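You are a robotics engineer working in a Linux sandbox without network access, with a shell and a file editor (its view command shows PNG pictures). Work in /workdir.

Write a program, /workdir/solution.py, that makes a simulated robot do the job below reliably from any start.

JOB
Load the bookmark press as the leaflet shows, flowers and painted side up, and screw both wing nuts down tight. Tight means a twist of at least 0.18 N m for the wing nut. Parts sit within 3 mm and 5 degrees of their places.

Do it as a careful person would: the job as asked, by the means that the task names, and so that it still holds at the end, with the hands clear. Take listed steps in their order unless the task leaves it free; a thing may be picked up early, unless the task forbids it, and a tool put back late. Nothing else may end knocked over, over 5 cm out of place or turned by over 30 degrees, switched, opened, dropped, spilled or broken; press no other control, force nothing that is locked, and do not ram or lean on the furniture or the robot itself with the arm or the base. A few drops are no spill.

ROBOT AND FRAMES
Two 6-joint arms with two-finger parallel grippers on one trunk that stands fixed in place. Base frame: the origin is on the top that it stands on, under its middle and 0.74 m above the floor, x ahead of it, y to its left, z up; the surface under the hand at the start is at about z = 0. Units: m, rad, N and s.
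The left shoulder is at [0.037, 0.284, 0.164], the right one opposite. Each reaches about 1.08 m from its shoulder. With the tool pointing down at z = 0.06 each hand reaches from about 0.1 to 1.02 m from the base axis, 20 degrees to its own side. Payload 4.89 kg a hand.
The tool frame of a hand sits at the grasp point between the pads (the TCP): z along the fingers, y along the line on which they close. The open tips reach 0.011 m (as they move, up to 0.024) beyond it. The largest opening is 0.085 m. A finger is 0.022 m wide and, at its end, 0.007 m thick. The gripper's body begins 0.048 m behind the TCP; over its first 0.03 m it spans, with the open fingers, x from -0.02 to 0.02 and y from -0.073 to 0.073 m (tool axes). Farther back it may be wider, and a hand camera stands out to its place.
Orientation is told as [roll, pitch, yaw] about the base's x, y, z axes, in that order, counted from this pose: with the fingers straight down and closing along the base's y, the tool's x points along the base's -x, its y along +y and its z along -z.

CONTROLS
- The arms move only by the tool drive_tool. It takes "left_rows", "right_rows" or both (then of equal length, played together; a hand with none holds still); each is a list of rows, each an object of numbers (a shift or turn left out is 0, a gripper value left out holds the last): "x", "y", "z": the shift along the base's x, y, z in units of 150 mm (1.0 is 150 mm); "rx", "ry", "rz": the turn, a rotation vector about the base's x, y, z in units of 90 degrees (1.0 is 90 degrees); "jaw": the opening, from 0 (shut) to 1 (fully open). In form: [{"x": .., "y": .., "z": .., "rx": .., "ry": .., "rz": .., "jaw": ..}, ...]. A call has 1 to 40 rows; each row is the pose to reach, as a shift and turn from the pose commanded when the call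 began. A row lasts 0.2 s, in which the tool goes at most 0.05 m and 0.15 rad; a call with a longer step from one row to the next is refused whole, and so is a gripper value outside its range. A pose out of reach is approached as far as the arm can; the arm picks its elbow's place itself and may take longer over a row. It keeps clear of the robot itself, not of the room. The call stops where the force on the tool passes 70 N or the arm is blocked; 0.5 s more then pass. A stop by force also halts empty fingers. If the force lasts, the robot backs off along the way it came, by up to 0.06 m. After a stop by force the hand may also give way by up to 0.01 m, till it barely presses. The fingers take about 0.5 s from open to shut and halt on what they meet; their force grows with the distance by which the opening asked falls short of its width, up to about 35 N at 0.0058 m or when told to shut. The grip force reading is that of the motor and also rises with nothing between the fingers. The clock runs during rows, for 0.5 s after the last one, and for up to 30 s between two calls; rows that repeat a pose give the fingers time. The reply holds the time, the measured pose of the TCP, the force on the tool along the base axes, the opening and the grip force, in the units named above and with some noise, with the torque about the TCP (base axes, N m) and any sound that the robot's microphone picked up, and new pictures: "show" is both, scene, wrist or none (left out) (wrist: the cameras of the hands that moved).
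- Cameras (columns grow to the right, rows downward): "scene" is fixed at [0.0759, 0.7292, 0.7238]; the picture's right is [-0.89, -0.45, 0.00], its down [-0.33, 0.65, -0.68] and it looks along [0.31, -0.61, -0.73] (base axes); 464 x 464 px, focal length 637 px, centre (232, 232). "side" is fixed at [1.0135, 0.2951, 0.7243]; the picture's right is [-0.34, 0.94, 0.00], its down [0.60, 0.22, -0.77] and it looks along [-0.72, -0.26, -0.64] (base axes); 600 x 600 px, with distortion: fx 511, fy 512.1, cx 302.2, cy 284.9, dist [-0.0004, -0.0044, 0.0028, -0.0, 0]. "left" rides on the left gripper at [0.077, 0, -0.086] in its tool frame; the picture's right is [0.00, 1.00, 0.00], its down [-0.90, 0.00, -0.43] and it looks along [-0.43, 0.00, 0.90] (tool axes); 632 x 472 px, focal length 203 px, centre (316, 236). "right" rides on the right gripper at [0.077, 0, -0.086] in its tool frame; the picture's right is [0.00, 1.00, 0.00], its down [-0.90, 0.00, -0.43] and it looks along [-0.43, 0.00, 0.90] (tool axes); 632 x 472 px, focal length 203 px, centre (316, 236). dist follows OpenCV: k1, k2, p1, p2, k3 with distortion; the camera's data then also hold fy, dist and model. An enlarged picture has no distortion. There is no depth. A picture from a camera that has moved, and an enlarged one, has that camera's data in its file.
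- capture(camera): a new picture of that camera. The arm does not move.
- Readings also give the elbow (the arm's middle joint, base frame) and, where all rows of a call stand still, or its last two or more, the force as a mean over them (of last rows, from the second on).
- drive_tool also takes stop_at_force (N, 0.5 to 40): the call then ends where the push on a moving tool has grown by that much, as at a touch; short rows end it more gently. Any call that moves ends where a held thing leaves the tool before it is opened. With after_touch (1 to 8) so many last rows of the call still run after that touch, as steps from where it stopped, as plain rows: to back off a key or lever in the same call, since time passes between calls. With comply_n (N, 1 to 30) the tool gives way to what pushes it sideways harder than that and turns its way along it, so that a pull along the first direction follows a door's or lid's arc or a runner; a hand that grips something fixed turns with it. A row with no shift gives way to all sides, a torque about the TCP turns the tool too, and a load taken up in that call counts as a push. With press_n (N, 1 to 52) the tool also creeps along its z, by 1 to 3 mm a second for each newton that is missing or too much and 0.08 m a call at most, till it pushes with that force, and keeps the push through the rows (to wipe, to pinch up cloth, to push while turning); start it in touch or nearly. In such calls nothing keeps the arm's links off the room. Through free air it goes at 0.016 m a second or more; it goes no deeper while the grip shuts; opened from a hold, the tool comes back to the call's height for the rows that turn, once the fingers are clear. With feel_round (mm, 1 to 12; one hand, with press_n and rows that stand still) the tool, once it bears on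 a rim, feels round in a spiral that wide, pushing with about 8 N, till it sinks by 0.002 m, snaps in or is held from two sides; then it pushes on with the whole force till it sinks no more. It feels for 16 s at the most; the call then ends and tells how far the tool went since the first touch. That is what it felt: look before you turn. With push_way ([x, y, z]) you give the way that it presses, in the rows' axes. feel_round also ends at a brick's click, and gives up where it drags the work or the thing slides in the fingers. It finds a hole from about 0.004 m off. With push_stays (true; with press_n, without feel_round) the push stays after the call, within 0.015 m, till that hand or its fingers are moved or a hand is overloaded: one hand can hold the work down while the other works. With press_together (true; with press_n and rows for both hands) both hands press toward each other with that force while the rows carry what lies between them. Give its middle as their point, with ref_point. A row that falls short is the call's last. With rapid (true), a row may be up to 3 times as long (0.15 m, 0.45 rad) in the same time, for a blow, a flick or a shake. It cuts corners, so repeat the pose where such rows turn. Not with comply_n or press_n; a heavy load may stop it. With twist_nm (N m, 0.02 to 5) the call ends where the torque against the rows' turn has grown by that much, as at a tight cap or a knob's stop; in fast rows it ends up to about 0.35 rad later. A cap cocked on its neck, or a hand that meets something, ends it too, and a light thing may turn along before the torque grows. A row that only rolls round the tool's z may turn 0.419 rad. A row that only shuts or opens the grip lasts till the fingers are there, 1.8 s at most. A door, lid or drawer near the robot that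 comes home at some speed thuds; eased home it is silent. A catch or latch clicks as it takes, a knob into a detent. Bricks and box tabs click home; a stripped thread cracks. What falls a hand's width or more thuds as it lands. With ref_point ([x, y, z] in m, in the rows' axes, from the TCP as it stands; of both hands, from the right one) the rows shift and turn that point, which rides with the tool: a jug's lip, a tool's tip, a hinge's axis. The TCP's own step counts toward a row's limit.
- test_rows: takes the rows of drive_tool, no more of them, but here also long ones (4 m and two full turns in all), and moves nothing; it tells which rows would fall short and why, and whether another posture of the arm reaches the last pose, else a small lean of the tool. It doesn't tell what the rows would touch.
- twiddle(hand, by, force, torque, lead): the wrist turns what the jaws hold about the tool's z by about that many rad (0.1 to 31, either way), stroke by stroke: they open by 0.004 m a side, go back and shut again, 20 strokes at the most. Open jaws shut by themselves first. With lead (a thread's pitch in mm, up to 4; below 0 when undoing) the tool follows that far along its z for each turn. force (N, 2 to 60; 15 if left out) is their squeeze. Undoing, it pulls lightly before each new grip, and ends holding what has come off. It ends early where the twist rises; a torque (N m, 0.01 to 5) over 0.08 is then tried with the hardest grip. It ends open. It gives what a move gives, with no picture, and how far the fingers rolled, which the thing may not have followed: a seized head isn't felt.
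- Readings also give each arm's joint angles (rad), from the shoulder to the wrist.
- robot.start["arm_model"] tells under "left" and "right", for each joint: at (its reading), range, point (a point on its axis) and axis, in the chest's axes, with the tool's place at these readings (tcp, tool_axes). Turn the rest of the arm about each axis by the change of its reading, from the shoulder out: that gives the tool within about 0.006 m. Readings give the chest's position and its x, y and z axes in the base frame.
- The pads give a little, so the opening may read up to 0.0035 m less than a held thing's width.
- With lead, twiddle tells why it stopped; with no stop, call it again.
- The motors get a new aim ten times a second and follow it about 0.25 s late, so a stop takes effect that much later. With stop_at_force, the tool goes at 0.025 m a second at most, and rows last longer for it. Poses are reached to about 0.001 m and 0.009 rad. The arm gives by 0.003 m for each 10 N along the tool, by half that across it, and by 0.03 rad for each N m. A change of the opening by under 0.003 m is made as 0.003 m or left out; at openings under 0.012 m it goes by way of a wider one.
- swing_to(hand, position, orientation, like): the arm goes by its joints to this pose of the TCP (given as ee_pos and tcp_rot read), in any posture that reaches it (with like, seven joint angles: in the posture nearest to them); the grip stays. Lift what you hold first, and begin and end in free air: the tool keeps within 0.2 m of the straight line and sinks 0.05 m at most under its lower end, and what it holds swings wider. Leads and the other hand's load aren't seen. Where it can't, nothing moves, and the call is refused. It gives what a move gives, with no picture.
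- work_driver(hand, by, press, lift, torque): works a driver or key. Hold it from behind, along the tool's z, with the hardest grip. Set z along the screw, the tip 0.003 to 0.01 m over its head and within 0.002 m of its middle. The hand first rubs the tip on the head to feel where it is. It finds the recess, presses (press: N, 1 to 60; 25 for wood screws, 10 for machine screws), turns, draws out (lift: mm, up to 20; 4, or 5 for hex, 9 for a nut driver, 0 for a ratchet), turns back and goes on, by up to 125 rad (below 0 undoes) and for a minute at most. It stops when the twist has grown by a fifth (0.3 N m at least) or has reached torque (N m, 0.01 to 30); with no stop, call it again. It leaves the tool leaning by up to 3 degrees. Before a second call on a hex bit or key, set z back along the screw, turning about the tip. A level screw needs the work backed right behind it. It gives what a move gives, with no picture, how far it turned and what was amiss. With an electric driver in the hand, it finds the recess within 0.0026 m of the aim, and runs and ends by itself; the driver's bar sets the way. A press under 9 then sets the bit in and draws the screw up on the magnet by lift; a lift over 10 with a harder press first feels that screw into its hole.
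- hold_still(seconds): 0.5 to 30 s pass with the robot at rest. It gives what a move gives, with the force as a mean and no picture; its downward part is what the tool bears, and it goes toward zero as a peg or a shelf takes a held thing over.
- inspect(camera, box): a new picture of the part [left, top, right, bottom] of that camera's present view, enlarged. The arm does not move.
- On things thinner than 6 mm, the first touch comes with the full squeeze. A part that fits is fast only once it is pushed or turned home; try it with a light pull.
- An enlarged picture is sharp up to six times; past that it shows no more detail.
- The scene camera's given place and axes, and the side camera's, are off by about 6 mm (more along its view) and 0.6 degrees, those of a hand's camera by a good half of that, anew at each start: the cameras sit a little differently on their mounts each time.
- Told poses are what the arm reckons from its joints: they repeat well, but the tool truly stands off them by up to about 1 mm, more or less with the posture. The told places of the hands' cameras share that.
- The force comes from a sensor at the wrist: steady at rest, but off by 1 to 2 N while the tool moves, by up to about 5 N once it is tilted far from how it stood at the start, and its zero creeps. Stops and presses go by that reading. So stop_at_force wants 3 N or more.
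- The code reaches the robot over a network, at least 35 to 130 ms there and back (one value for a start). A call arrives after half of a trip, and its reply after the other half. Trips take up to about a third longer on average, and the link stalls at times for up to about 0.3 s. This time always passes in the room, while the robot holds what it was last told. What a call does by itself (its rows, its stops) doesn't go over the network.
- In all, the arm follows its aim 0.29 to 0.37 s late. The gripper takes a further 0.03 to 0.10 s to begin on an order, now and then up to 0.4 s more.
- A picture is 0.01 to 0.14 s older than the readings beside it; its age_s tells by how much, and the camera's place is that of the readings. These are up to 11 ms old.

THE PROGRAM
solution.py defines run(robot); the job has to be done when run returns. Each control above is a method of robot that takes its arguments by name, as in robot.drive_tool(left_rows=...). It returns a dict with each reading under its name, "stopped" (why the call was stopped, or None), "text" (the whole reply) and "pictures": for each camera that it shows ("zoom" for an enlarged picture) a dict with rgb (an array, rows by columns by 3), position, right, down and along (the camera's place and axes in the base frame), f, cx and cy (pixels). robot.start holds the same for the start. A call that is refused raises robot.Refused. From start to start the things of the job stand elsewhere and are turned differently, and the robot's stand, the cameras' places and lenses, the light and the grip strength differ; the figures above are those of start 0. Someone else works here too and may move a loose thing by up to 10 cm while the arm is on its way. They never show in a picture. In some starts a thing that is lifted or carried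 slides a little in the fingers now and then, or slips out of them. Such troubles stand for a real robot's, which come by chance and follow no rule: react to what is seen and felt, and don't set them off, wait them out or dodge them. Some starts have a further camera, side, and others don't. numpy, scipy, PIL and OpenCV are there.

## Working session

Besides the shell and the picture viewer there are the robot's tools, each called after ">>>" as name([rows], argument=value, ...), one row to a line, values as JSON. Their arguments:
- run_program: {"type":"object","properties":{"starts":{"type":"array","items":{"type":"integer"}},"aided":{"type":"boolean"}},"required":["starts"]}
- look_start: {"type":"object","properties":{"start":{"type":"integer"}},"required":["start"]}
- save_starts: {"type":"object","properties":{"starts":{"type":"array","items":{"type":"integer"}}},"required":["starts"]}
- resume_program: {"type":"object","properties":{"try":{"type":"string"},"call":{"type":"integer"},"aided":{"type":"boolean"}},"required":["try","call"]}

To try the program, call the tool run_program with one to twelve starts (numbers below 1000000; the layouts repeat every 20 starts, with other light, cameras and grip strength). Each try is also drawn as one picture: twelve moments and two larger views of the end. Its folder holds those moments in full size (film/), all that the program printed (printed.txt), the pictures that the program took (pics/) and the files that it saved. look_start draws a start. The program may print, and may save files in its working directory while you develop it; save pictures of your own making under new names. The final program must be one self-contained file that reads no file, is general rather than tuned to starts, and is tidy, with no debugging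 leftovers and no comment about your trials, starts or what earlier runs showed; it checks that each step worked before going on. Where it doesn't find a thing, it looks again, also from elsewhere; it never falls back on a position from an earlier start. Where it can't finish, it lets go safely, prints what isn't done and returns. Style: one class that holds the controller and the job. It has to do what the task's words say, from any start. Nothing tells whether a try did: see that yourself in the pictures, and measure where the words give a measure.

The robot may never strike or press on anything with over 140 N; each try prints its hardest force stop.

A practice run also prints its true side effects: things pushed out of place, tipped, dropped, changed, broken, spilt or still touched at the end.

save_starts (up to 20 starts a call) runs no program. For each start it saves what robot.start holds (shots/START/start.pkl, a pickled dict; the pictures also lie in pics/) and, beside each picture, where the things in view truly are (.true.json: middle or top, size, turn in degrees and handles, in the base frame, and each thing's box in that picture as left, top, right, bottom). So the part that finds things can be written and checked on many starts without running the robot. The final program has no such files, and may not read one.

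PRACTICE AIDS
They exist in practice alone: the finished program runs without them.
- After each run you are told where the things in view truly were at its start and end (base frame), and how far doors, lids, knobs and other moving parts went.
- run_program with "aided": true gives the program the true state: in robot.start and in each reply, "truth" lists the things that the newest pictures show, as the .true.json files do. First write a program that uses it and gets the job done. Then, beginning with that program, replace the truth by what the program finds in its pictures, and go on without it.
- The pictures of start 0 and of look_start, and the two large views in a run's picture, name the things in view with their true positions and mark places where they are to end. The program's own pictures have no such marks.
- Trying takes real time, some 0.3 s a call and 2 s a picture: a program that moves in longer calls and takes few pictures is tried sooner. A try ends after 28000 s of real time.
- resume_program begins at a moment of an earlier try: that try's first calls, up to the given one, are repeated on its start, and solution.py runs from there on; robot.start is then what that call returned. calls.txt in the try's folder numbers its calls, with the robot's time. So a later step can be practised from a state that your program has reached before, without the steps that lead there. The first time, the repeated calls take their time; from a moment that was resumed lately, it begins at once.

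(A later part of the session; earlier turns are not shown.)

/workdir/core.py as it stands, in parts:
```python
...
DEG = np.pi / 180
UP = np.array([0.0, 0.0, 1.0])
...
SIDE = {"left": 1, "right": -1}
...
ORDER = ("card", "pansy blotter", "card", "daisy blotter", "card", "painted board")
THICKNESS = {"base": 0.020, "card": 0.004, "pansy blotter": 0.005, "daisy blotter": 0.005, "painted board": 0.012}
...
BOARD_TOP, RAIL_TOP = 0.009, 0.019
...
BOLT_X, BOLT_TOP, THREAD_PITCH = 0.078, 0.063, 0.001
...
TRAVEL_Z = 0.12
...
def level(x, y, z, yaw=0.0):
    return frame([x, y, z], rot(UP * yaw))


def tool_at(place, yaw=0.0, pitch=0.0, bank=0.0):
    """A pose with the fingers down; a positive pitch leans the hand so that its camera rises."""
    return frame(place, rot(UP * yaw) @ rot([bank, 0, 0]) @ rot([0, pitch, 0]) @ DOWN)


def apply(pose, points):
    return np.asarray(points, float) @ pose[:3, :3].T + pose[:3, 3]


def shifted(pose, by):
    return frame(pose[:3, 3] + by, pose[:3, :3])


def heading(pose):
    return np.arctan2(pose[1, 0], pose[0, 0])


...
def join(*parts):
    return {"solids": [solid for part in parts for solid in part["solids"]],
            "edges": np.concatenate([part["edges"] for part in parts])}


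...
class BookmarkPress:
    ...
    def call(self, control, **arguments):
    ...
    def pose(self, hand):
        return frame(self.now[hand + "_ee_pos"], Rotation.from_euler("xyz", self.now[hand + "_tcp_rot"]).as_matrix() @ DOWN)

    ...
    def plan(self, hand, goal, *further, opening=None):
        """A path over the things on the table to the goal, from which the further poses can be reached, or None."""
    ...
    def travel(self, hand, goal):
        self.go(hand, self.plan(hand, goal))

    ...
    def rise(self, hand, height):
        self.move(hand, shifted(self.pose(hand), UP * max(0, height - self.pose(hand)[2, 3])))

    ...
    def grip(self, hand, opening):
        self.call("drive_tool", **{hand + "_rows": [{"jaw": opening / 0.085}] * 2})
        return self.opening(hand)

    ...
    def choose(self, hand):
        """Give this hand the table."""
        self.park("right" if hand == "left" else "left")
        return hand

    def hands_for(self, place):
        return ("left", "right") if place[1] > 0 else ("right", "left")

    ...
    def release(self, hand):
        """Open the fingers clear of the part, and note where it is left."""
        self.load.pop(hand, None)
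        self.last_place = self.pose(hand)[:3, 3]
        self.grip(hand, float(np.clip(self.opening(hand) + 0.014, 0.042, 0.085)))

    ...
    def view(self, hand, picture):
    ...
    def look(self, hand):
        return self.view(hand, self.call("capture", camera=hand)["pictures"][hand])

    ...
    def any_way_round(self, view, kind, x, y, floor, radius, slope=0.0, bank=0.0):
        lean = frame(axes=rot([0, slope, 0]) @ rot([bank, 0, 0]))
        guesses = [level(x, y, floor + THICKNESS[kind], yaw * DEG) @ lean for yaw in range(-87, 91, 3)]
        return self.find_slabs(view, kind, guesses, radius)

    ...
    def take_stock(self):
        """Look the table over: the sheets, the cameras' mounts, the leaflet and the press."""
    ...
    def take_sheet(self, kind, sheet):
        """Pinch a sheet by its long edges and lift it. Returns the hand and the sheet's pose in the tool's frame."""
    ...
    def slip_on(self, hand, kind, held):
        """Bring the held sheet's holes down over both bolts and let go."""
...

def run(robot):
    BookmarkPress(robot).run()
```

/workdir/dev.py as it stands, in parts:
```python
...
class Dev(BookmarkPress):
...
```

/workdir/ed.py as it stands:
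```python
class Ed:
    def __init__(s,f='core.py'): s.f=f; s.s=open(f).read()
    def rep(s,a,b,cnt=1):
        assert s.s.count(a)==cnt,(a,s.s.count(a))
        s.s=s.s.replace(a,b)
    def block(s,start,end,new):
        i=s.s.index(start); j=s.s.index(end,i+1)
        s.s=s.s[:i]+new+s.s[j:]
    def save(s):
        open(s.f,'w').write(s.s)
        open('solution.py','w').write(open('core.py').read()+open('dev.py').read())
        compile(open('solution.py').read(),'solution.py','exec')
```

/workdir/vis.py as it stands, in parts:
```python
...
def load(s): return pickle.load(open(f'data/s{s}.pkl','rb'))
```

```bash
cd /workdir; R=runs/021_start0; sed -n 11,400p $R/log.txt | grep -v "find_sheet card$\|see_press\|take_sheet  (" | cut -c1-150 | awk '/ 1[0-2][0-9]\.[0-9] | [6-9][0-9]\.[0-9] /{p=1} / 1[3-9][0-9]\.[0-9] /{p=0} / 2[2-7][0-9]\.[0-9] /{p=1} / 2[89][0-9]\.[0-9] /{p=0} / 41[0-9]\.[0-9] /{p=1} / 44[0-9]\.[0-9] /{p=0} p'
```

```text
 66.2 lay card
     -> find_slabs card ([347.5 335.7 23.2 h-7.1 t0.2] [336.9 252.8 22.5 h-7.1 t0.3]) [0.73, 0.69, 0.5, 0.35] 
     -> find_slabs card ([343.2 257.1 5.3 h-7.0 t0.6] [354.4 345.2 5.9 h-6.6 t0.8]) [0.51, 0.45, 0.44, 0.39] 
     -> find_slabs card ([318.6 234.7 67.8 h-7.1 t0.5]) [0.49, 0.39, 0.3, 0.28] 
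     -> find_slabs card ([340.0 252.5 23.9 h-5.4 t6.9]) [0.57, 0.37, 0.27, 0.26] 
   -> find_sheet  [318.6 234.7 67.8 h-7.1 t0.5]  
   95.2 take_sheet card [318.6 234.7 67.8 h-7.1 t0.5]
   !!! 103.3 take_sheet the card is no longer where it was
 105.6 lay card
     -> find_slabs card ([337.0 252.3 22.1 h-7.1 t0.3] [347.6 335.7 22.6 h-7.0 t0.2]) [0.8, 0.71, 0.41, 0.33] 
   -> find_sheet  [337.0 252.3 22.1 h-7.1 t0.3]  
   107.2 take_sheet card [337.0 252.3 22.1 h-7.1 t0.3]
     -> find_slabs card ([337.0 252.2 23.0 h-7.2 t0.2]) [0.74] 
     . 117.7 {'stop_at_force': 3}  [0.3448, 0.2514, 0.0353] -0.132 F [-0.3, 0.1, 0.1] Mz 0.01 w 0.0704 []
     -> find_slabs card ([337.1 251.9 23.1 h-7.2 t0.1]) [0.73] 
   120.7 slip_on left card [7.8 0.0 12.1 h179.6 t179.6]
     -> see_held_sheet  [7.9 -0.1 12.1 h179.7 t179.3] [0.77, 0.75] 
       -> find_slabs base ([321.8 44.1 18.9 h18.3 t0.4]) [0.63] 
     -> see_bolt  [0.2477 0.0202 0.063 ] [0.67, 0.67] 
     -> see_bolt  [0.3952 0.0687 0.063 ] [0.69, 0.68] 
       TRUTH corrugated card (0.322, 0.044, 0.073) 18.0 0
     -> see_bolt  [0.2478 0.0199 0.063 ] [0.71, 0.71] 
     -> see_held_sheet  [7.8 -0.0 12.0 h179.7 t179.2] [0.7, 0.67] 
     . 225.9 {'stop_at_force': 4}  [0.3298, 0.0462, 0.0717] 0.309 F [0.3, 0.6, 0.5] Mz 0.02 w 0.056 []
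     . 228.4 {'stop_at_force': 6}  [0.328, 0.0461, 0.0512] 0.317 F [0.3, 0.6, 0.2] Mz 0.02 w 0.056 []
       TRUTH bookmark press base (0.321, 0.044, 0.031) 18.0 0
       TRUTH corrugated card (0.321, 0.043, 0.022) 18.0 0
       TRUTH pansy blotter (0.321, 0.043, 0.027) 18.0 0
       TRUTH corrugated card (0.32, 0.043, 0.036) 18.0 0
     -> see_bolt  [0.2472 0.0194 0.063 ] [0.69, 0.69] 
       TRUTH corrugated card (0.32, 0.043, 0.031) 18.0 0
     -> find_slabs card ([319.4 43.2 28.5 h18.2 t0.6]) [0.56, 0.3, 0.29, 0.27] 
     -> find_slabs card ([322.6 43.5 42.6 h18.0 t0.9]) [0.54, 0.37, 0.32, 0.27] 
   -> find_sheet  [322.6 43.5 42.6 h18.0 t0.9]  
   237.4 push_down [322.6 43.5 42.6 h18.0 t0.9] 0.033
     . 244.9 {'stop_at_force': 6}  [0.3703, 0.0591, 0.0564] 0.318 F [-0.4, 0.3, 3.0] Mz 0.03 w 0.0308 []
     -> find_slabs card ([319.4 43.0 28.2 h18.3 t1.1]) [0.53, 0.31, 0.3, 0.26] 
     -> find_slabs card ([319.2 42.0 45.7 h18.1 t0.3]) [0.55, 0.26, 0.26, 0.25] 
   -> find_sheet  [319.2 42.0 45.7 h18.1 t0.3]  
   249.2 push_down [319.2 42.0 45.7 h18.1 t0.3] 0.033
     . 256.7 {'stop_at_force': 6}  [0.3672, 0.0574, 0.0563] 0.32 F [-0.2, 0.3, 2.6] Mz 0.02 w 0.0308 []
     -> find_slabs card ([318.7 42.9 27.8 h18.3 t0.5]) [0.51, 0.31, 0.3, 0.29] 
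     -> find_slabs card ([323.2 43.2 46.6 h18.2 t0.2]) [0.6, 0.33, 0.3, 0.3] 
   -> find_sheet  [323.2 43.2 46.6 h18.2 t0.2]  
   261.1 push_down [323.2 43.2 46.6 h18.2 t0.2] 0.033
     . 268.4 {'stop_at_force': 6}  [0.3708, 0.0587, 0.0564] 0.319 F [-0.9, 0.3, 4.0] Mz 0.01 w 0.0308 []
 !!! 271.0 lay the card does not lie flat on the stack
 273.2 lay card
       TRUTH pansy blotter (0.322, 0.043, 0.027) 18.0 0
     -> find_slabs card ([319.2 42.9 27.8 h18.2 t1.0]) [0.53, 0.4, 0.28, 0.25] 
     -> find_slabs card ([318.9 42.1 43.4 h18.2 t0.5]) [0.52, 0.3, 0.29, 0.28] 
   -> find_sheet  [318.9 42.1 43.4 h18.2 t0.5]  
   275.0 push_down [318.9 42.1 43.4 h18.2 t0.5] 0.033
     -> find_slabs daisy blotter ([358.1 418.5 23.9 h-7.1 t0.1]) [0.9, 0.55, 0.53, 0.52] 
   -> find_sheet  [358.1 418.5 23.9 h-7.1 t0.1]  
   290.4 take_sheet daisy blotter [358.1 418.5 23.9 h-7.1 t0.1]
     -> find_slabs daisy blotter ([358.4 418.7 24.0 h-7.2 t0.2]) [0.88] 
     . 301.0 {'stop_at_force': 3}  [0.3666, 0.4177, 0.0352] -0.126 F [-0.4, 0.0, 0.3] Mz 0.01 w 0.0708 []
     -> find_slabs daisy blotter ([358.1 418.7 23.8 h-7.2 t0.2]) [0.79] 
   304.5 slip_on left daisy blotter [8.6 0.0 11.5 h180.0 t179.8]
     -> see_held_sheet  [8.5 -0.0 11.7 h180.0 t179.7] [0.74, 0.72] 
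       -> find_slabs card ([319.3 43.2 32.9 h18.5 t0.7]) [0.69] 
     -> see_bolt  [0.2468 0.0196 0.063 ] [0.68, 0.46, 0.25] 
     -> see_bolt  [0.3943 0.0678 0.063 ] [0.65, 0.51, 0.5] 
       TRUTH daisy blotter (0.321, 0.044, 0.074) 18.0 0
     -> see_bolt  [0.2469 0.0197 0.063 ] [0.74, 0.65] 
     -> see_held_sheet  [8.7 -0.1 11.8 h180.0 t179.6] [0.75, 0.72] 
     . 320.5 {'stop_at_force': 4}  [0.3294, 0.0468, 0.0721] 0.321 F [-0.2, -0.2, 0.2] Mz -0.01 w 0.056 []
     . 322.9 {'stop_at_force': 6}  [0.3293, 0.047, 0.0542] 0.313 F [-0.2, 0.1, 0.0] Mz 0.0 w 0.056 []
       TRUTH daisy blotter (0.321, 0.044, 0.04) 18.0 0
     -> see_bolt  [0.247  0.0196 0.063 ] [0.7, 0.69] 
   324.4 find_sheet daisy blotter
       TRUTH pansy blotter (0.322, 0.043, 0.026) 18.0 0
       TRUTH daisy blotter (0.321, 0.044, 0.035) 18.0 0
     -> find_slabs daisy blotter ([327.0 44.2 27.7 h17.9 t0.1]) [0.56, 0.4, 0.37, 0.34] 
     -> find_slabs daisy blotter ([318.2 43.3 41.1 h18.0 t1.0]) [0.63, 0.49, 0.44, 0.36] 
   -> find_sheet  [318.2 43.3 41.1 h18.0 t1.0]  
   326.4 push_down [318.2 43.3 41.1 h18.0 t1.0] 0.038
     . 333.3 {'stop_at_force': 6} row 12 (left hand): F by as muc [0.3662, 0.059, 0.0613] 0.316 F [0.2, -0.1, 1.2] Mz 0.0 w 0.0308 []
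   336.1 find_sheet daisy blotter
     -> find_slabs daisy blotter ([318.7 44.0 28.7 h18.0 t0.0]) [0.51, 0.38, 0.3, 0.29] 
     -> find_slabs daisy blotter ([321.4 44.4 39.8 h18.0 t0.3]) [0.72, 0.54, 0.54, 0.5] 
   -> find_sheet  [321.4 44.4 39.8 h18.0 t0.3]  
 337.9 lay card
     -> find_slabs card ([347.6 335.6 22.6 h-7.1 t0.1]) [0.73, 0.5, 0.49, 0.44] 
     -> find_slabs card ([358.0 339.7 4.3 h-6.9 t0.5]) [0.47, 0.44, 0.38, 0.35] 
     -> find_slabs card ([354.8 336.0 19.9 h-5.0 t7.0]) [0.51, 0.4, 0.38, 0.3] 
   -> find_sheet  [347.6 335.6 22.6 h-7.1 t0.1]  
   340.7 take_sheet card [347.6 335.6 22.6 h-7.1 t0.1]
     -> find_slabs card ([347.5 335.4 22.5 h-7.1 t0.1]) [0.72] 
     . 353.1 {'stop_at_force': 3}  [0.3552, 0.3344, 0.0355] -0.122 F [-0.6, -0.1, 0.4] Mz 0.0 w 0.0708 []
     -> find_slabs card ([347.7 335.2 23.1 h-7.2 t0.1]) [0.71] 
   356.6 slip_on left card [7.5 0.0 12.4 h-179.8 t179.6]
     -> see_held_sheet  [7.8 -0.0 12.5 h-179.9 t179.5] [0.76, 0.74] 
       -> find_slabs daisy blotter ([321.0 44.2 37.6 h18.0 t0.3]) [0.69] 
     -> see_bolt  [0.2473 0.0199 0.063 ] [0.67, 0.67] 
     -> see_bolt  [0.3952 0.0681 0.063 ] [0.7, 0.69, 0.52] 
     -> see_bolt  [0.247  0.0196 0.063 ] [0.76, 0.76] 
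     -> see_held_sheet  [7.7 0.0 12.5 h-179.9 t179.3] [0.67, 0.66] 
     . 372.3 {'stop_at_force': 4}  [0.3281, 0.0456, 0.0713] 0.316 F [-0.2, -0.5, 0.7] Mz 0.01 w 0.056 []
     . 374.4 {'stop_at_force': 6}  [0.329, 0.0463, 0.0594] 0.316 F [-0.3, -0.1, 0.7] Mz 0.01 w 0.056 []
       TRUTH corrugated card (0.322, 0.044, 0.045) 18.0 0
     -> see_bolt  [0.2468 0.0196 0.063 ] [0.72, 0.61] 
       TRUTH corrugated card (0.321, 0.043, 0.04) 18.0 0
     -> find_slabs card ([318.9 43.2 44.6 h17.9 t0.7]) [0.58, 0.32, 0.3, 0.27] 
   -> find_sheet  [318.9 43.2 44.6 h17.9 t0.7]  
   378.0 push_down [318.9 43.2 44.6 h17.9 t0.7] 0.042
     . 385.1 {'stop_at_force': 6}  [0.3664, 0.0582, 0.0653] 0.321 F [-0.4, -0.1, 0.8] Mz 0.01 w 0.0308 []
     -> find_slabs card ([321.4 44.1 42.7 h17.6 t0.4]) [0.6, 0.39, 0.31, 0.3] 
   -> find_sheet  [321.4 44.1 42.7 h17.6 t0.4]  
 389.6 lay painted board
   389.6 find_sheet painted board
     -> find_slabs painted board ([352.9 -173.3 31.0 h-2.5 t0.1]) [0.85, 0.58, 0.58, 0.57] 
   -> find_sheet  [352.9 -173.3 31.0 h-2.5 t0.1]  
   396.5 take_sheet painted board [352.9 -173.3 31.0 h-2.5 t0.1]
     -> find_slabs painted board ([352.3 -173.4 31.1 h-2.4 t0.0]) [0.85] 
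     . 407.4 {'stop_at_force': 3}  [0.3607, -0.1736, 0.0364] -0.042 F [-0.3, 0.1, 0.7] Mz 0.04 w 0.0708 []
     -> find_slabs painted board ([352.2 -173.3 30.8 h-2.4 t0.3]) [0.78] 
   410.9 slip_on right painted board [8.5 0.0 5.7 h-180.0 t179.6]
     . 412.6 {} row 5 (right hand): the held thing left the tool [0.3482, -0.0963, 0.1195] -0.543 F [-0.1, 0.1, 0.9] Mz -0.01 w 0.0496 []
   !!! 412.6 slip_on stopped in row 5 (right hand): the held thing left the tool; the commanded pose is now the measured one
 416.1 lay painted board
   416.1 find_sheet painted board
       TRUTH painted press board (0.358, -0.119, 0.016) -3.0 22
     -> find_slabs painted board ([356.4 -118.7 10.1 h-3.4 t0.6]) [0.55, 0.5, 0.45, 0.37] 
   -> find_sheet  [356.4 -118.7 10.1 h-3.4 t0.6]  
   418.1 take_sheet painted board [356.4 -118.7 10.1 h-3.4 t0.6]
     -> find_slabs painted board ([356.8 -119.0 9.0 h-3.4 t0.6]) [0.49] 
     . 428.6 {'stop_at_force': 3} row 7 (right hand): F by as muc [0.3647, -0.1198, 0.0252] -0.056 F [0.5, 0.5, 1.8] Mz 0.04 w 0.0708 []
   !!! 428.6 take_sheet the fingers met something above the painted board
 431.2 lay painted board
   431.2 find_sheet painted board
     -> find_slabs painted board ([325.5 -117.7 13.9 h-3.2 t0.0]) [0.5, 0.45, 0.37, 0.37] 
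     -> find_slabs painted board ([357.7 -119.2 20.4 h-3.4 t23.0]) [0.48, 0.3, 0.29, 0.29] 
   -> find_sheet  [357.7 -119.2 20.4 h-3.4 t23.0]  
   432.8 take_sheet painted board [357.7 -119.2 20.4 h-3.4 t23.0]
   !!! 438.4 take_sheet the painted board is no longer where it was
```

```bash
cd /workdir; cat > exp_drop.py <<'E'

def run(robot):
    d=Dev(robot); rng=np.random.default_rng(int(abs(robot.start['left_ee_pos'][0])*1e4)); out=[]
    for hand in SIDE: d.rise(hand,0.34)
    d.take_stock()
    nlay=rng.integers(0,4)
    for i,kind in enumerate(ORDER):
      try:
        place=d.places[kind].pop(0)
        hand=d.choose(d.hands_for(place)[0]); d.grip(hand,0.07)
        d.travel(hand,tool_at([np.clip(place[0]+0.04,0.35,0.42),np.clip(place[1],-.42,.42),0.17]))
        f=d.any_way_round(d.look(hand),kind,place[0],place[1],RAIL_TOP,0.12)
        sheet=min(f,key=lambda p:norm(p[:3,3]-place))
        hand,held=d.take_sheet(kind,sheet)
        if i<nlay:
            d.slip_on(hand,kind,held); d.stack.append(kind); how='laid'
        else:
            yaw=heading(d.press)-np.copysign(np.pi/2,heading(d.press))
            cross=tool_at(apply(level(*d.press[:2,3],TRAVEL_Z,yaw),[0.03,0,0]),yaw)
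            al=shifted(d.press,UP*(BOLT_TOP+0.02+THICKNESS[kind]))@inv(held)
            how=rng.choice(['way','way','turn']) if i==5 else 'way'
            if how=='turn': d.travel(hand,cross); path=d.plan(hand,al)
            else: path=d.plan(hand,cross)
            rows=d.rows(d.pose(hand),path)[:38]; k=rng.integers(0,len(rows) if i==5 else len(rows)*2//3+1)
            rows=rows[:k+1]; rows[-1]['jaw']=0.82
            d.call('drive_tool',**{hand+'_rows':rows+rows[-1:]}); d.release(hand)
      except Exception as e:
        how='err '+str(e)[:40]
        for h in SIDE:
            if h in d.load: d.release(h)
      try:
        x,y,_=d.last_place if d.last_place is not None else place; views=[]
        for yaw in (-50,0,50):
            d.travel(hand,tool_at([np.clip(x,0.33,0.42),np.clip(y,-.42,.42),0.17],yaw*DEG))
            r=d.call('capture',camera=hand); v=d.view(hand,r['pictures'][hand]); v['image']=r['pictures'][hand]['rgb']; views.append(v)
        out.append(dict(kind=kind,how=how,place=d.last_place,views=views,truth=r['truth'],press=d.press,stack=list(d.stack),wood=d.wood))
      except Exception as e: print(e)
    pickle.dump(out,open('drops.pkl','wb'))
E
python3 - <<'E'
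from ed import Ed
d=Ed('dev.py')
d.rep("def run(robot):","def run(robot):")
E
cat core.py dev.py exp_drop.py > solution.py
```

```text
(no output)
```

>>> run_program(starts=[1,3,4,5,6,7,8,9,10,12], aided=true)

```text
start 1: the program ran to its end; ended at 237 s after 220 calls; force stops 0; side effects: none; picture: runs/022_start1/film.png
truly, at the start (base frame, m): bookmark press base middle [0.302, 0.061, 0.031], turned -112.0 degrees; corrugated card middle [0.313, 0.275, 0.021], turned 0.0 degrees; pansy blotter middle [0.334, -0.338, 0.022], turned 4.0 degrees; corrugated card middle [0.329, -0.254, 0.021], turned 4.0 degrees; daisy blotter middle [0.314, 0.443, 0.022], turned 0.0 degrees; corrugated card middle [0.314, 0.359, 0.021], turned 0.0 degrees; painted press board middle [0.324, -0.17, 0.025], turned 4.0 degrees; wing nut middle [0.102, 0.225, 0.007], turned -131.0 degrees; wing nut middle [0.37, -0.081, 0.007], turned 98.0 degrees; bookmark press leaflet middle [0.563, 0.036, 0.133], turned -88.0 degrees; pencil sharpener crank middle [0.887, -0.21, 0.119], turned to -0.0 degrees (shut 0.0, open 360.0); brush washer plug middle [0.774, 0.2, 0.06], turned 90.0 degrees; card rest board middle [0.281, 0.359, 0.01], turned -90.0 degrees; paint tube middle [0.89, -0.07, 0.064], turned 80.0 degrees; brush washer cord middle [0.813, 0.195, 0.009]; bud vase middle [0.8, 0.0, 0.067], turned 0.0 degrees
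truly, at the end (base frame, m): bookmark press base middle [0.302, 0.061, 0.031], turned -112.0 degrees; corrugated card middle [0.313, 0.272, 0.021], turned -1.0 degrees; pansy blotter middle [0.332, -0.114, 0.012], turned 3.0 degrees; corrugated card middle [0.328, -0.226, 0.027], turned 0.0 degrees; daisy blotter middle [0.316, 0.319, 0.024], turned -8.0 degrees; corrugated card middle [0.318, 0.197, 0.007], turned -12.0 degrees; painted press board middle [0.324, -0.17, 0.025], turned 4.0 degrees; wing nut middle [0.102, 0.225, 0.007], turned -131.0 degrees; wing nut middle [0.368, -0.076, 0.007], turned 108.0 degrees; blotter rest board middle [0.296, -0.256, 0.01], turned -86.0 degrees; bookmark press leaflet middle [0.563, 0.036, 0.133], turned -88.0 degrees
truly, parts that move: pencil sharpener crank turns from 0 (shut) to 360 (open) degrees: -0 at the start, -0 to -0 on the way, -0 at the end

start 3: the program ran to its end; ended at 259 s after 241 calls; force stops 0; side effects: none; picture: runs/022_start3/film.png
truly, at the start (base frame, m): bookmark press base middle [0.352, 0.046, 0.031], turned 134.0 degrees; corrugated card middle [0.337, 0.251, 0.021], turned 0.0 degrees; pansy blotter middle [0.379, -0.305, 0.022], turned 15.0 degrees; corrugated card middle [0.357, -0.224, 0.021], turned 15.0 degrees; daisy blotter middle [0.336, 0.419, 0.022], turned 0.0 degrees; corrugated card middle [0.336, 0.335, 0.021], turned 0.0 degrees; painted press board middle [0.335, -0.143, 0.025], turned 15.0 degrees; wing nut middle [0.171, 0.272, 0.016], turned -18.0 degrees; wing nut middle [0.162, -0.167, 0.016], turned -58.0 degrees; bookmark press leaflet middle [0.61, 0.073, 0.133], turned -89.0 degrees; blotter rest board middle [0.325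, -0.233, 0.01], turned -75.0 degrees; brush washer plug middle [0.824, 0.2, 0.06], turned 90.0 degrees; card rest board middle [0.303, 0.335, 0.01], turned -90.0 degrees
truly, at the end (base frame, m): bookmark press base middle [0.352, 0.046, 0.031], turned 134.0 degrees; corrugated card middle [0.352, 0.047, 0.026], turned -46.0 degrees; pansy blotter middle [0.379, -0.305, 0.022], turned 15.0 degrees; corrugated card middle [0.376, -0.167, 0.031], turned 14.0 degrees; daisy blotter middle [0.34, 0.376, 0.022], turned 6.0 degrees; corrugated card middle [0.353, 0.046, 0.022], turned -46.0 degrees; painted press board middle [0.335, -0.143, 0.025], turned 15.0 degrees; wing nut middle [0.169, 0.273, 0.015], turned -18.0 degrees; wing nut middle [0.163, -0.168, 0.016], turned -58.0 degrees; blotter rest board middle [0.325, -0.233, 0.01], turned -75.0 degrees; bookmark press leaflet middle [0.61, 0.073, 0.133], turned -89.0 degrees

start 4: the program ran to its end; ended at 305 s after 283 calls; force stops 0; side effects: none; picture: runs/022_start4/film.png
truly, at the start (base frame, m): bookmark press base middle [0.368, 0.092, 0.031], turned -54.0 degrees; corrugated card middle [0.388, 0.251, 0.021], turned 0.0 degrees; pansy blotter middle [0.373, -0.318, 0.022], turned -3.0 degrees; corrugated card middle [0.378, -0.234, 0.021], turned -3.0 degrees; daisy blotter middle [0.388, 0.419, 0.022], turned 0.0 degrees; corrugated card middle [0.388, 0.335, 0.021], turned 0.0 degrees; painted press board middle [0.384, -0.15, 0.025], turned -3.0 degrees; wing nut middle [0.171, 0.224, 0.007], turned 10.0 degrees; wing nut middle [0.163, -0.176, 0.007], turned -170.0 degrees; bookmark press leaflet middle [0.607, 0.05, 0.133], turned -90.0 degrees; pencil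 sharpener crank middle [0.937, -0.21, 0.119], turned to -0.0 degrees (shut 0.0, open 360.0); brush washer plug middle [0.824, 0.2, 0.06], turned 90.0 degrees; card rest board middle [0.355, 0.335, 0.01], turned -90.0 degrees; blotter rest board middle [0.346, -0.232, 0.01], turned -93.0 degrees
truly, at the end (base frame, m): bookmark press base middle [0.368, 0.092, 0.031], turned -54.0 degrees; corrugated card middle [0.368, 0.094, 0.031], turned -54.0 degrees; pansy blotter middle [0.368, 0.093, 0.027], turned -54.0 degrees; corrugated card middle [0.378, -0.234, 0.021], turned -3.0 degrees; daisy blotter middle [0.387, 0.408, 0.022], turned 1.0 degrees; corrugated card middle [0.367, 0.093, 0.022], turned -54.0 degrees; painted press board middle [0.396, -0.03, 0.017], turned 11.0 degrees; wing nut middle [0.171, 0.224, 0.007], turned 10.0 degrees; wing nut middle [0.163, -0.176, 0.007], turned -170.0 degrees; bookmark press leaflet middle [0.607, 0.05, 0.133], turned -90.0 degrees; blotter rest board middle [0.346, -0.232, 0.01], turned -93.0 degrees; card rest board middle [0.355, 0.335, 0.01], turned -90.0 degrees
truly, parts that move: pencil sharpener crank turns from 0 (shut) to 360 (open) degrees: -0 at the start, -0 to -0 on the way, -0 at the end

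start 5: the program ran to its end; ended at 271 s after 243 calls; force stops 0; side effects: none; picture: runs/022_start5/film.png
truly, at the start (base frame, m): bookmark press base middle [0.29, 0.061, 0.031], turned 159.0 degrees; corrugated card middle [0.371, 0.235, 0.021], turned 9.0 degrees; pansy blotter middle [0.375, -0.327, 0.022], turned 4.0 degrees; corrugated card middle [0.369, -0.243, 0.021], turned 4.0 degrees; daisy blotter middle [0.344, 0.401, 0.022], turned 9.0 degrees; corrugated card middle [0.358, 0.318, 0.021], turned 9.0 degrees; painted press board middle [0.362, -0.159, 0.025], turned 4.0 degrees; wing nut middle [0.384, 0.487, 0.007], turned 83.0 degrees; wing nut middle [0.219, -0.128, 0.011], turned 8.0 degrees; bookmark press leaflet middle [0.616, 0.008, 0.133], turned -91.0 degrees; blotter rest board middle [0.336, -0.246, 0.01], turned -86.0 degrees; card rest board middle [0.325, 0.313, 0.01], turned -81.0 degrees; bud vase middle [0.85, 0.0, 0.067], turned 0.0 degrees
truly, at the end (base frame, m): bookmark press base middle [0.29, 0.061, 0.031], turned 159.0 degrees; corrugated card middle [0.289, 0.061, 0.022], turned -21.0 degrees; pansy blotter middle [0.375, -0.327, 0.022], turned 4.0 degrees; corrugated card middle [0.362, -0.212, 0.028], turned 9.0 degrees; daisy blotter middle [0.322, 0.246, 0.022], turned 38.0 degrees; corrugated card middle [0.29, 0.061, 0.026], turned -21.0 degrees; painted press board middle [0.362, -0.159, 0.025], turned 4.0 degrees; wing nut middle [0.384, 0.487, 0.007], turned 83.0 degrees; wing nut middle [0.219, -0.128, 0.011], turned 9.0 degrees; blotter rest board middle [0.336, -0.246, 0.01], turned -86.0 degrees; bookmark press leaflet middle [0.616, 0.008, 0.133], turned -91.0 degrees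; card rest board middle [0.325, 0.313, 0.01], turned -81.0 degrees

start 6: the program ran to its end; ended at 240 s after 206 calls; force stops 0; side effects: none; picture: runs/022_start6/film.png
truly, at the start (base frame, m): bookmark press base middle [0.324, -0.051, 0.031], turned 126.0 degrees; corrugated card middle [0.313, 0.173, 0.021], turned 1.0 degrees; pansy blotter middle [0.338, -0.419, 0.022], turned 0.0 degrees; corrugated card middle [0.338, -0.335, 0.021], turned 0.0 degrees; daisy blotter middle [0.311, 0.341, 0.022], turned 1.0 degrees; corrugated card middle [0.312, 0.257, 0.021], turned 1.0 degrees; painted press board middle [0.338, -0.251, 0.025], turned 0.0 degrees; wing nut middle [0.182, 0.004, 0.007], turned -53.0 degrees; wing nut middle [0.142, -0.227, 0.007], turned -46.0 degrees; bookmark press leaflet middle [0.569, -0.049, 0.133], turned -91.0 degrees; bud vase middle [0.8, -0.1, 0.067], turned 0.0 degrees; blotter rest board middle [0.305, -0.335, 0.01], turned -90.0 degrees; brush washer bowl middle [0.91, 0.102, 0.083], turned 90.0 degrees; brush washer scrub mat middle [0.91, 0.1, 0.057], turned to -0.0 degrees (shut 0.0, open 360.0); paint tube middle [0.89, -0.11, 0.064], turned 90.0 degrees
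truly, at the end (base frame, m): bookmark press base middle [0.324, -0.05, 0.031], turned 126.0 degrees; corrugated card middle [0.327, 0.074, 0.014], turned 9.0 degrees; pansy blotter middle [0.339, -0.348, 0.026], turned 7.0 degrees; corrugated card middle [0.338, -0.335, 0.021], turned 0.0 degrees; daisy blotter middle [0.311, 0.342, 0.022], turned 0.0 degrees; corrugated card middle [0.325, 0.146, 0.021], turned 15.0 degrees; painted press board middle [0.362, -0.024, 0.024], turned 2.0 degrees; wing nut middle [0.182, 0.004, 0.007], turned -53.0 degrees; wing nut middle [0.142, -0.227, 0.007], turned -46.0 degrees; bookmark press leaflet middle [0.569, -0.049, 0.133], turned -91.0 degrees; blotter rest board middle [0.305, -0.335, 0.01], turned -90.0 degrees; card rest board middle [0.279, 0.257, 0.01], turned -89.0 degrees
truly, parts that move: brush washer scrub mat turns from 0 (shut) to 360 (open) degrees: -0 at the start, -0 to -0 on the way, -0 at the end
the right hand has no clear way

start 7: the program ran to its end; ended at 225 s after 196 calls; force stops 0; side effects: none; picture: runs/022_start7/film.png
truly, at the start (base frame, m): bookmark press base middle [0.32, -0.042, 0.031], turned 108.0 degrees; corrugated card middle [0.375, 0.163, 0.021], turned -2.0 degrees; pansy blotter middle [0.366, -0.421, 0.022], turned -1.0 degrees; corrugated card middle [0.367, -0.337, 0.021], turned -1.0 degrees; daisy blotter middle [0.381, 0.331, 0.022], turned -2.0 degrees; corrugated card middle [0.378, 0.247, 0.021], turned -2.0 degrees; painted press board middle [0.369, -0.253, 0.025], turned -1.0 degrees; wing nut middle [0.24, 0.141, 0.015], turned 166.0 degrees; wing nut middle [0.315, -0.179, 0.007], turned -7.0 degrees; bookmark press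 leaflet middle [0.607, -0.07, 0.133], turned -89.0 degrees; brush washer plug middle [0.824, 0.1, 0.06], turned 90.0 degrees; brush washer cord middle [0.863, 0.095, 0.009]; bud vase middle [0.85, -0.1, 0.067], turned 0.0 degrees; brush washer bowl middle [0.96, 0.102, 0.083], turned 90.0 degrees; brush washer scrub mat middle [0.96, 0.1, 0.057], turned to -0.0 degrees (shut 0.0, open 360.0); brush washer middle [0.979, 0.1, 0.026], turned 90.0 degrees
truly, at the end (base frame, m): bookmark press base middle [0.32, -0.042, 0.031], turned 108.0 degrees; corrugated card middle [0.371, 0.135, 0.021], turned 1.0 degrees; pansy blotter middle [0.366, -0.421, 0.022], turned -1.0 degrees; corrugated card middle [0.359, -0.23, 0.033], turned 5.0 degrees; daisy blotter middle [0.367, 0.184, 0.026], turned 6.0 degrees; corrugated card middle [0.379, 0.246, 0.021], turned -1.0 degrees; painted press board middle [0.369, -0.253, 0.025], turned -1.0 degrees; wing nut middle [0.24, 0.141, 0.015], turned 166.0 degrees; wing nut middle [0.315, -0.179, 0.007], turned -7.0 degrees; blotter rest board middle [0.334, -0.336, 0.01], turned -91.0 degrees; bookmark press leaflet middle [0.607, -0.07, 0.133], turned -89.0 degrees
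truly, parts that move: brush washer scrub mat turns from 0 (shut) to 360 (open) degrees: -0 at the start, -0 to -0 on the way, -0 at the end; mailer right inner wall turns from 90 (shut) to 0 (open) degrees: 0 at the start, 0 to 0 on the way, 0 at the end

start 8: the program ran to its end; ended at 283 s after 249 calls; force stops 0; side effects: none; picture: runs/022_start8/film.png
truly, at the start (base frame, m): bookmark press base middle [0.261, -0.128, 0.031], turned -155.0 degrees; corrugated card middle [0.332, 0.104, 0.021], turned 6.0 degrees; pansy blotter middle [0.317, -0.481, 0.022], turned -6.0 degrees; corrugated card middle [0.325, -0.397, 0.021], turned -6.0 degrees; daisy blotter middle [0.316, 0.271, 0.022], turned 6.0 degrees; corrugated card middle [0.324, 0.187, 0.021], turned 6.0 degrees; painted press board middle [0.333, -0.313, 0.025], turned -6.0 degrees; wing nut middle [0.361, 0.004, 0.007], turned -10.0 degrees; wing nut middle [0.196, -0.42, 0.016], turned -82.0 degrees; bookmark press leaflet middle [0.568, -0.1, 0.133], turned -91.0 degrees; brush washer plug middle [0.774, 0.05, 0.06], turned 90.0 degrees; card rest board middle [0.291, 0.184, 0.01], turned -84.0 degrees; bud vase middle [0.8, -0.15, 0.067], turned 0.0 degrees; brush washer cord middle [0.813, 0.045, 0.009]; lid rest board middle [0.505, 0.0, -0.164], turned -90.0 degrees
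truly, at the end (base frame, m): bookmark press base middle [0.261, -0.128, 0.031], turned -155.0 degrees; corrugated card middle [0.308, 0.016, 0.012], turned -17.0 degrees; pansy blotter middle [0.26, -0.127, 0.027], turned 25.0 degrees; corrugated card middle [0.311, -0.334, 0.033], turned -21.0 degrees; daisy blotter middle [0.316, 0.268, 0.022], turned 5.0 degrees; corrugated card middle [0.261, -0.127, 0.022], turned 25.0 degrees; painted press board middle [0.333, -0.313, 0.025], turned -6.0 degrees; wing nut middle [0.359, 0.004, 0.007], turned -9.0 degrees; wing nut middle [0.196, -0.418, 0.016], turned -82.0 degrees; blotter rest board middle [0.292, -0.394, 0.01], turned -96.0 degrees; bookmark press leaflet middle [0.568, -0.1, 0.133], turned -91.0 degrees
truly, parts that move: pencil sharpener shavings tray slides from 0 (shut) to 55 (open) mm: 0 at the start, 0 to 0 on the way, 0 at the end

start 9: the program ran to its end; ended at 222 s after 195 calls; force stops 0; side effects: fp pansies is still touched; picture: runs/022_start9/film.png
truly, at the start (base frame, m): bookmark press base middle [0.27, -0.071, 0.031], turned -2.0 degrees; corrugated card middle [0.33, 0.154, 0.021], turned 2.0 degrees; pansy blotter middle [0.338, -0.419, 0.022], turned 0.0 degrees; corrugated card middle [0.338, -0.335, 0.021], turned 0.0 degrees; daisy blotter middle [0.325, 0.322, 0.022], turned 2.0 degrees; corrugated card middle [0.327, 0.238, 0.021], turned 2.0 degrees; painted press board middle [0.338, -0.251, 0.025], turned 0.0 degrees; wing nut middle [0.115, 0.159, 0.007], turned 87.0 degrees; wing nut middle [0.386, -0.481, 0.007], turned -144.0 degrees; bookmark press leaflet middle [0.557, -0.05, 0.133], turned -90.0 degrees; blotter rest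 board middle [0.305, -0.335, 0.01], turned -90.0 degrees
truly, at the end (base frame, m): bookmark press base middle [0.27, -0.071, 0.031], turned -2.0 degrees; corrugated card middle [0.325, 0.136, 0.024], turned 9.0 degrees; pansy blotter middle [0.319, -0.325, 0.029], turned 22.0 degrees; corrugated card middle [0.338, -0.335, 0.021], turned 0.0 degrees; daisy blotter middle [0.324, 0.322, 0.022], turned 2.0 degrees; corrugated card middle [0.297, 0.087, 0.018], turned 46.0 degrees; painted press board middle [0.338, -0.251, 0.025], turned 0.0 degrees; wing nut middle [0.115, 0.159, 0.007], turned 87.0 degrees; wing nut middle [0.386, -0.481, 0.007], turned -144.0 degrees; blotter rest board middle [0.305, -0.335, 0.01], turned -90.0 degrees; bookmark press leaflet middle [0.557, -0.05, 0.133], turned -90.0 degrees
the right hand has no clear way
the right hand has no clear way

start 10: the program ran to its end; ended at 278 s after 239 calls; force stops 0; side effects: none; picture: runs/022_start10/film.png
truly, at the start (base frame, m): bookmark press base middle [0.354, 0.027, 0.031], turned -56.0 degrees; corrugated card middle [0.316, 0.258, 0.021], turned -11.0 degrees; pansy blotter middle [0.383, -0.304, 0.022], turned 3.0 degrees; corrugated card middle [0.378, -0.22, 0.021], turned 3.0 degrees; daisy blotter middle [0.349, 0.423, 0.022], turned -11.0 degrees; corrugated card middle [0.333, 0.34, 0.021], turned -11.0 degrees; painted press board middle [0.373, -0.136, 0.025], turned 3.0 degrees; wing nut middle [0.266, 0.159, 0.007], turned -109.0 degrees; wing nut middle [0.164, -0.162, 0.007], turned 48.0 degrees; bookmark press leaflet middle [0.612, 0.075, 0.133], turned -89.0 degrees; brush washer plug middle [0.824, 0.2, 0.06], turned 90.0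 degrees; pencil sharpener crank middle [0.937, -0.21, 0.119], turned to -0.0 degrees (shut 0.0, open 360.0); pencil sharpener shavings tray middle [0.876, -0.21, 0.021], slid to 0.0 (shut 0.0, open 0.055); blotter rest board middle [0.345, -0.222, 0.01], turned -87.0 degrees; brush washer cord middle [0.863, 0.195, 0.009]
truly, at the end (base frame, m): bookmark press base middle [0.354, 0.027, 0.031], turned -56.0 degrees; corrugated card middle [0.348, 0.142, 0.019], turned 10.0 degrees; pansy blotter middle [0.383, -0.299, 0.022], turned 5.0 degrees; corrugated card middle [0.377, -0.188, 0.028], turned 7.0 degrees; daisy blotter middle [0.354, 0.351, 0.022], turned -2.0 degrees; corrugated card middle [0.354, 0.027, 0.022], turned -56.0 degrees; painted press board middle [0.373, -0.136, 0.025], turned 3.0 degrees; wing nut middle [0.265, 0.157, 0.007], turned -109.0 degrees; wing nut middle [0.164, -0.162, 0.007], turned 48.0 degrees; blotter rest board middle [0.345, -0.222, 0.01], turned -87.0 degrees; bookmark press leaflet middle [0.612, 0.075, 0.133], turned -89.0 degrees
truly, parts that move: pencil sharpener crank turns from 0 (shut) to 360 (open) degrees: -0 at the start, -0 to -0 on the way, -0 at the end; pencil sharpener shavings tray slides from 0 (shut) to 55 (open) mm: 0 at the start, 0 to 0 on the way, 0 at the end

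start 12: the program ran to its end; ended at 296 s after 274 calls; force stops 0; side effects: none; picture: runs/022_start12/film.png
truly, at the start (base frame, m): bookmark press base middle [0.363, 0.03, 0.031], turned -86.0 degrees; corrugated card middle [0.347, 0.245, 0.021], turned 12.0 degrees; pansy blotter middle [0.388, -0.319, 0.022], turned 0.0 degrees; corrugated card middle [0.388, -0.235, 0.021], turned 0.0 degrees; daisy blotter middle [0.312, 0.409, 0.022], turned 12.0 degrees; corrugated card middle [0.329, 0.327, 0.021], turned 12.0 degrees; painted press board middle [0.388, -0.151, 0.025], turned 0.0 degrees; wing nut middle [0.256, 0.118, 0.007], turned 113.0 degrees; wing nut middle [0.194, -0.157, 0.007], turned 83.0 degrees; bookmark press leaflet middle [0.609, 0.078, 0.133], turned -89.0 degrees; pencil sharpener crank middle [0.937, -0.21, 0.119], turned to -0.0 degrees (shut 0.0, open 360.0); blotter rest board middle [0.355, -0.235, 0.01], turned -90.0 degrees; bud vase middle [0.85, 0.0, 0.067], turned 0.0 degrees; brush washer bowl middle [0.96, 0.202, 0.083], turned 90.0 degrees; brush washer scrub mat middle [0.96, 0.2, 0.057], turned to -0.0 degrees (shut 0.0, open 360.0); paint tube middle [0.94, -0.01, 0.064], turned 90.0 degrees
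truly, at the end (base frame, m): bookmark press base middle [0.363, 0.03, 0.031], turned -86.0 degrees; corrugated card middle [0.363, 0.03, 0.022], turned -86.0 degrees; pansy blotter middle [0.364, 0.029, 0.027], turned -86.0 degrees; corrugated card middle [0.384, -0.099, 0.017], turned 0.0 degrees; daisy blotter middle [0.342, 0.256, 0.022], turned 8.0 degrees; corrugated card middle [0.364, 0.03, 0.031], turned -86.0 degrees; painted press board middle [0.388, -0.151, 0.025], turned 0.0 degrees; wing nut middle [0.256, 0.118, 0.007], turned 113.0 degrees; wing nut middle [0.194, -0.157, 0.007], turned 83.0 degrees; blotter rest board middle [0.355, -0.235, 0.01], turned -90.0 degrees; bookmark press leaflet middle [0.609, 0.078, 0.133], turned -89.0 degrees; card rest board middle [0.297, 0.32, 0.01], turned -78.0 degrees
truly, parts that move: pencil sharpener crank turns from 0 (shut) to 360 (open) degrees: -0 at the start, -0 to -0 on the way, -0 at the end; brush washer scrub mat turns from 0 (shut) to 360 (open) degrees: -0 at the start, -0 to -0 on the way, -0 at the end
```

```bash
cd /workdir; mkdir -p data/drops; for s in 1 3 4 5 6 7 8 9 10 12; do cp runs/022_start$s/drops.pkl data/drops/$s.pkl; done; python3 - <<'E'
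import pickle,numpy as np
for s in (1,3,4,5,6,7,8,9,10,12):
    D=pickle.load(open(f'data/drops/{s}.pkl','rb'))
    o=[]
    for e in D:
        nm={'card':'corrugated card','painted board':'painted press board'}.get(e['kind'],e['kind'])
        c=[t for t in e['truth'] if t['name']==nm]
        p=e['place']
        t=min(c,key=lambda t:np.linalg.norm(np.array(t['centre'])[:2]-p[:2])) if c and p is not None else None
        o.append(f"{e['kind'][:4]}:{e['how'][:30]}"+(f" d{np.linalg.norm(np.array(t['centre'])[:2]-p[:2])*1000:.0f} z{t['centre'][2]*1000:.0f} t{t['tilt']}" if t else ' none'))
    print(s,' | '.join(o))
E
grep -h '!!!' runs/022_start*/log.txt | cut -c1-120; grep -h TEST runs/022_start*/log.txt | cut -c1-250 | head
```

```text
1 card:way d36 z21 t0 | pans:way d10 z12 t21 | card:way d32 z7 t6 | dais:way d34 z24 t4 | card:way d50 z27 t12 | pain:err the fingers met something  d12 z25 t0
3 card:laid d7 z22 t0 | pans:err the pansy blotter is out o d346 z22 t0 | card:laid d6 z22 t0 | dais:way d37 z22 t0 | card:way d20 z31 t20 | pain:err the fingers met something  d32 z25 t0
4 card:laid d9 z22 t0 | pans:laid d8 z27 t0 | card:laid d8 z22 t0 | dais:way d30 z22 t0 | card:way d8 z21 t0 | pain:way d66 z17 t25
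5 card:laid d9 z22 t0 | pans:err the pansy blotter is out o d393 z22 t0 | card:laid d8 z26 t0 | dais:way d39 z22 t0 | card:way d44 z28 t12 | pain:err the fingers met something  d10 z25 t0
6 card:way d40 z15 t27 | pans:way d44 z26 t0 | card:way d36 z21 t0 | dais:way d8 z22 t0 | pain:turn d32 z24 t11
7 card:way d38 z21 t0 | pans:err the pansy blotter is out o d519 z22 t0 | card:way d7 z21 t0 | dais:way d36 z26 t0 | card:way d45 z33 t0 | pain:err min() iterable argument is d68 z25 t0
8 card:laid d8 z22 t0 | pans:laid d9 z27 t0 | card:way d27 z12 t13 | dais:way d35 z22 t0 | card:way d27 z33 t0 | pain:err min() iterable argument is d23 z25 t0
9 card:way d18 z21 t0 | pans:way d33 z29 t5 | card:way d26 z18 t11 | dais:way d8 z22 t0
10 card:laid d7 z22 t0 | pans:way d36 z22 t0 | card:way d30 z19 t19 | dais:way d45 z22 t0 | card:way d45 z28 t12 | pain:err the fingers met something  d13 z25 t0
12 card:laid d8 z22 t0 | pans:laid d9 z27 t0 | card:laid d9 z31 t0 | dais:way d38 z22 t0 | card:way d20 z17 t34 | pain:err the fingers met something  d69 z25 t0
 !!! 229.2 take_sheet the fingers met something above the painted board
 !!! 269.2 take_sheet the fingers met something above the painted board
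 !!! 288.3 take_sheet the fingers met something above the painted board
 !!! 125.8 take_sheet the pansy blotter is out of reach
 !!! 250.5 take_sheet the fingers met something above the painted board
 !!! 130.6 take_sheet the pansy blotter is out of reach
 !!! 262.1 take_sheet the fingers met something above the painted board
 !!! 113.6 take_sheet the pansy blotter is out of reach
 !!! 208.8 take_sheet the card is no longer where it was
 !!! 221.3 take_sheet the fingers met something above the painted board
 TEST right hand would fall short: row 16, 17, 18, 19 (row 16: the arm would meet the other arm; short by 0.006 m and 0.0 rad; another posture of the arm reaches the last pose)
 TEST right hand would fall short: row 18, 19, 20, 21 (row 18: the arm would meet the other arm; short by 0.013 m and 0.017 rad; another posture of the arm reaches the last pose)
 TEST right hand would fall short: row 18, 19, 20 (row 18: the arm would meet the other arm; short by 0.028 m and 0.052 rad; another posture of the arm reaches the last pose)
 TEST right hand would fall short: row 19, 20, 21 (row 19: the arm would meet the other arm; short by 0.032 m and 0.052 rad; another posture of the arm reaches the last pose)
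 TEST right hand would fall short: row 16, 17, 18 (row 16: the arm would meet the other arm; short by 0.022 m and 0.035 rad; another posture of the arm reaches the last pose)
 TEST right hand would fall short: row 18, 19, 20 (row 18: the arm would meet the other arm; short by 0.029 m and 0.052 rad; another posture of the arm reaches the last pose)
```

```bash
cd /workdir; for s in 3 7; do grep -B7 "out of reach" runs/022_start$s/log.txt | cut -c1-170; tail -1 runs/022_start$s/log.txt; done; grep -c TEST runs/022_start*/log.txt | tr '\n' ' '; tail -12 runs/022_start9/log.txt | cut -c1-170; grep -A4 "take_sheet painted" runs/022_start12/log.txt | cut -c1-170
```

```text
   . 104.9 {'stop_at_force': 4}  [0.3575, 0.0408, 0.0719] -0.796 F [0.1, 0.2, -0.2] Mz 0.03 w 0.056 []
   . 108.0 {'stop_at_force': 6}  [0.3577, 0.0407, 0.041] -0.796 F [0.0, 0.4, -0.1] Mz 0.02 w 0.056 []
     TRUTH corrugated card (0.352, 0.046, 0.027) -46.0 0
   -> see_bolt  [0.2978 0.1018 0.063 ] [0.69, 0.59] 
   TRUTH corrugated card (0.353, 0.046, 0.022) -46.0 0
 -> find_slabs pansy blotter ([559.5 145.8 24.5 h68.8 t0.4] [528.2 209.8 23.9 h89.3 t0.3]) [0.52, 0.47, 0.44, 0.44] 
 120.3 take_sheet pansy blotter [528.2 209.8 23.9 h89.3 t0.3]
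 !!! 125.8 take_sheet the pansy blotter is out of reach
 !!! 250.5 take_sheet the fingers met something above the painted board
   -> find_slabs card ([375.2 163.4 22.9 h-2.0 t0.2]) [0.74] 
   . 89.4 {'stop_at_force': 3}  [0.3833, 0.1632, 0.0362] -0.033 F [-0.2, -0.1, 0.4] Mz 0.01 w 0.0704 []
   -> find_slabs card ([375.3 163.3 23.0 h-2.0 t0.2]) [0.73] 
 -> take_sheet  (left [8.0 0.0 13.3 h-179.9 t179.8])  
   TRUTH corrugated card (0.371, 0.135, 0.021) 1.0 0
 -> find_slabs pansy blotter ([524.8 66.9 23.4 h90.6 t0.1]) [0.45, 0.41, 0.37, 0.37] 
 107.6 take_sheet pansy blotter [524.8 66.9 23.4 h90.6 t0.1]
 !!! 113.6 take_sheet the pansy blotter is out of reach
   TRUTH corrugated card (0.359, -0.23, 0.033) 5.0 0
runs/022_start1/log.txt:0 runs/022_start10/log.txt:0 runs/022_start12/log.txt:0 runs/022_start3/log.txt:0 runs/022_start4/log.txt:0 runs/022_start5/log.txt:0 runs/022_start6/log.txt:2 runs/022_start7/log.txt:0 runs/022_start8/log.txt:0 runs/022_start9/log.txt:4  -> find_slabs card ([356.9 -370.9 22.4 h22.1 t0.3]) [0.52] 
 205.4 take_sheet card [356.9 -370.9 22.4 h22.1 t0.3]
 !!! 208.8 take_sheet the card is no longer where it was
 TEST right hand would fall short: row 18, 19, 20 (row 18: the arm would meet the other arm; short by 0.028 m and 0.052 rad; another posture of the arm reaches the last p
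 TEST right hand would fall short: row 19, 20, 21 (row 19: the arm would meet the other arm; short by 0.032 m and 0.052 rad; another posture of the arm reaches the last p
 -> find_slabs painted board ([337.8 -251.0 30.9 h-0.1 t0.1]) [0.82, 0.57, 0.5, 0.37] 
 212.1 take_sheet painted board [337.8 -251.0 30.9 h-0.1 t0.1]
   -> find_slabs painted board ([338.1 -250.8 31.0 h-0.0 t0.2]) [0.8] 
   . 221.3 {'stop_at_force': 3} row 5 (right hand): F by as muc [0.3463, -0.2505, 0.0508] 0.004 F [-0.3, -0.1, 2.0] Mz 0.01 w 0.0708 []
 !!! 221.3 take_sheet the fingers met something above the painted board
 TEST right hand would fall short: row 16, 17, 18 (row 16: the arm would meet the other arm; short by 0.022 m and 0.035 rad; another posture of the arm reaches the last p
 TEST right hand would fall short: row 18, 19, 20 (row 18: the arm would meet the other arm; short by 0.029 m and 0.052 rad; another posture of the arm reaches the last p
 278.7 take_sheet painted board [387.5 -151.0 30.7 h-0.1 t0.0]
   -> find_slabs painted board ([388.0 -150.8 30.9 h0.0 t0.0]) [0.83] 
   . 288.3 {'stop_at_force': 3} row 7 (right hand): F by as muc [0.3958, -0.1502, 0.0457] 0.002 F [-0.3, 1.6, 1.5] Mz 0.0 w 0.0699 []
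 !!! 288.3 take_sheet the fingers met something above the painted board
```

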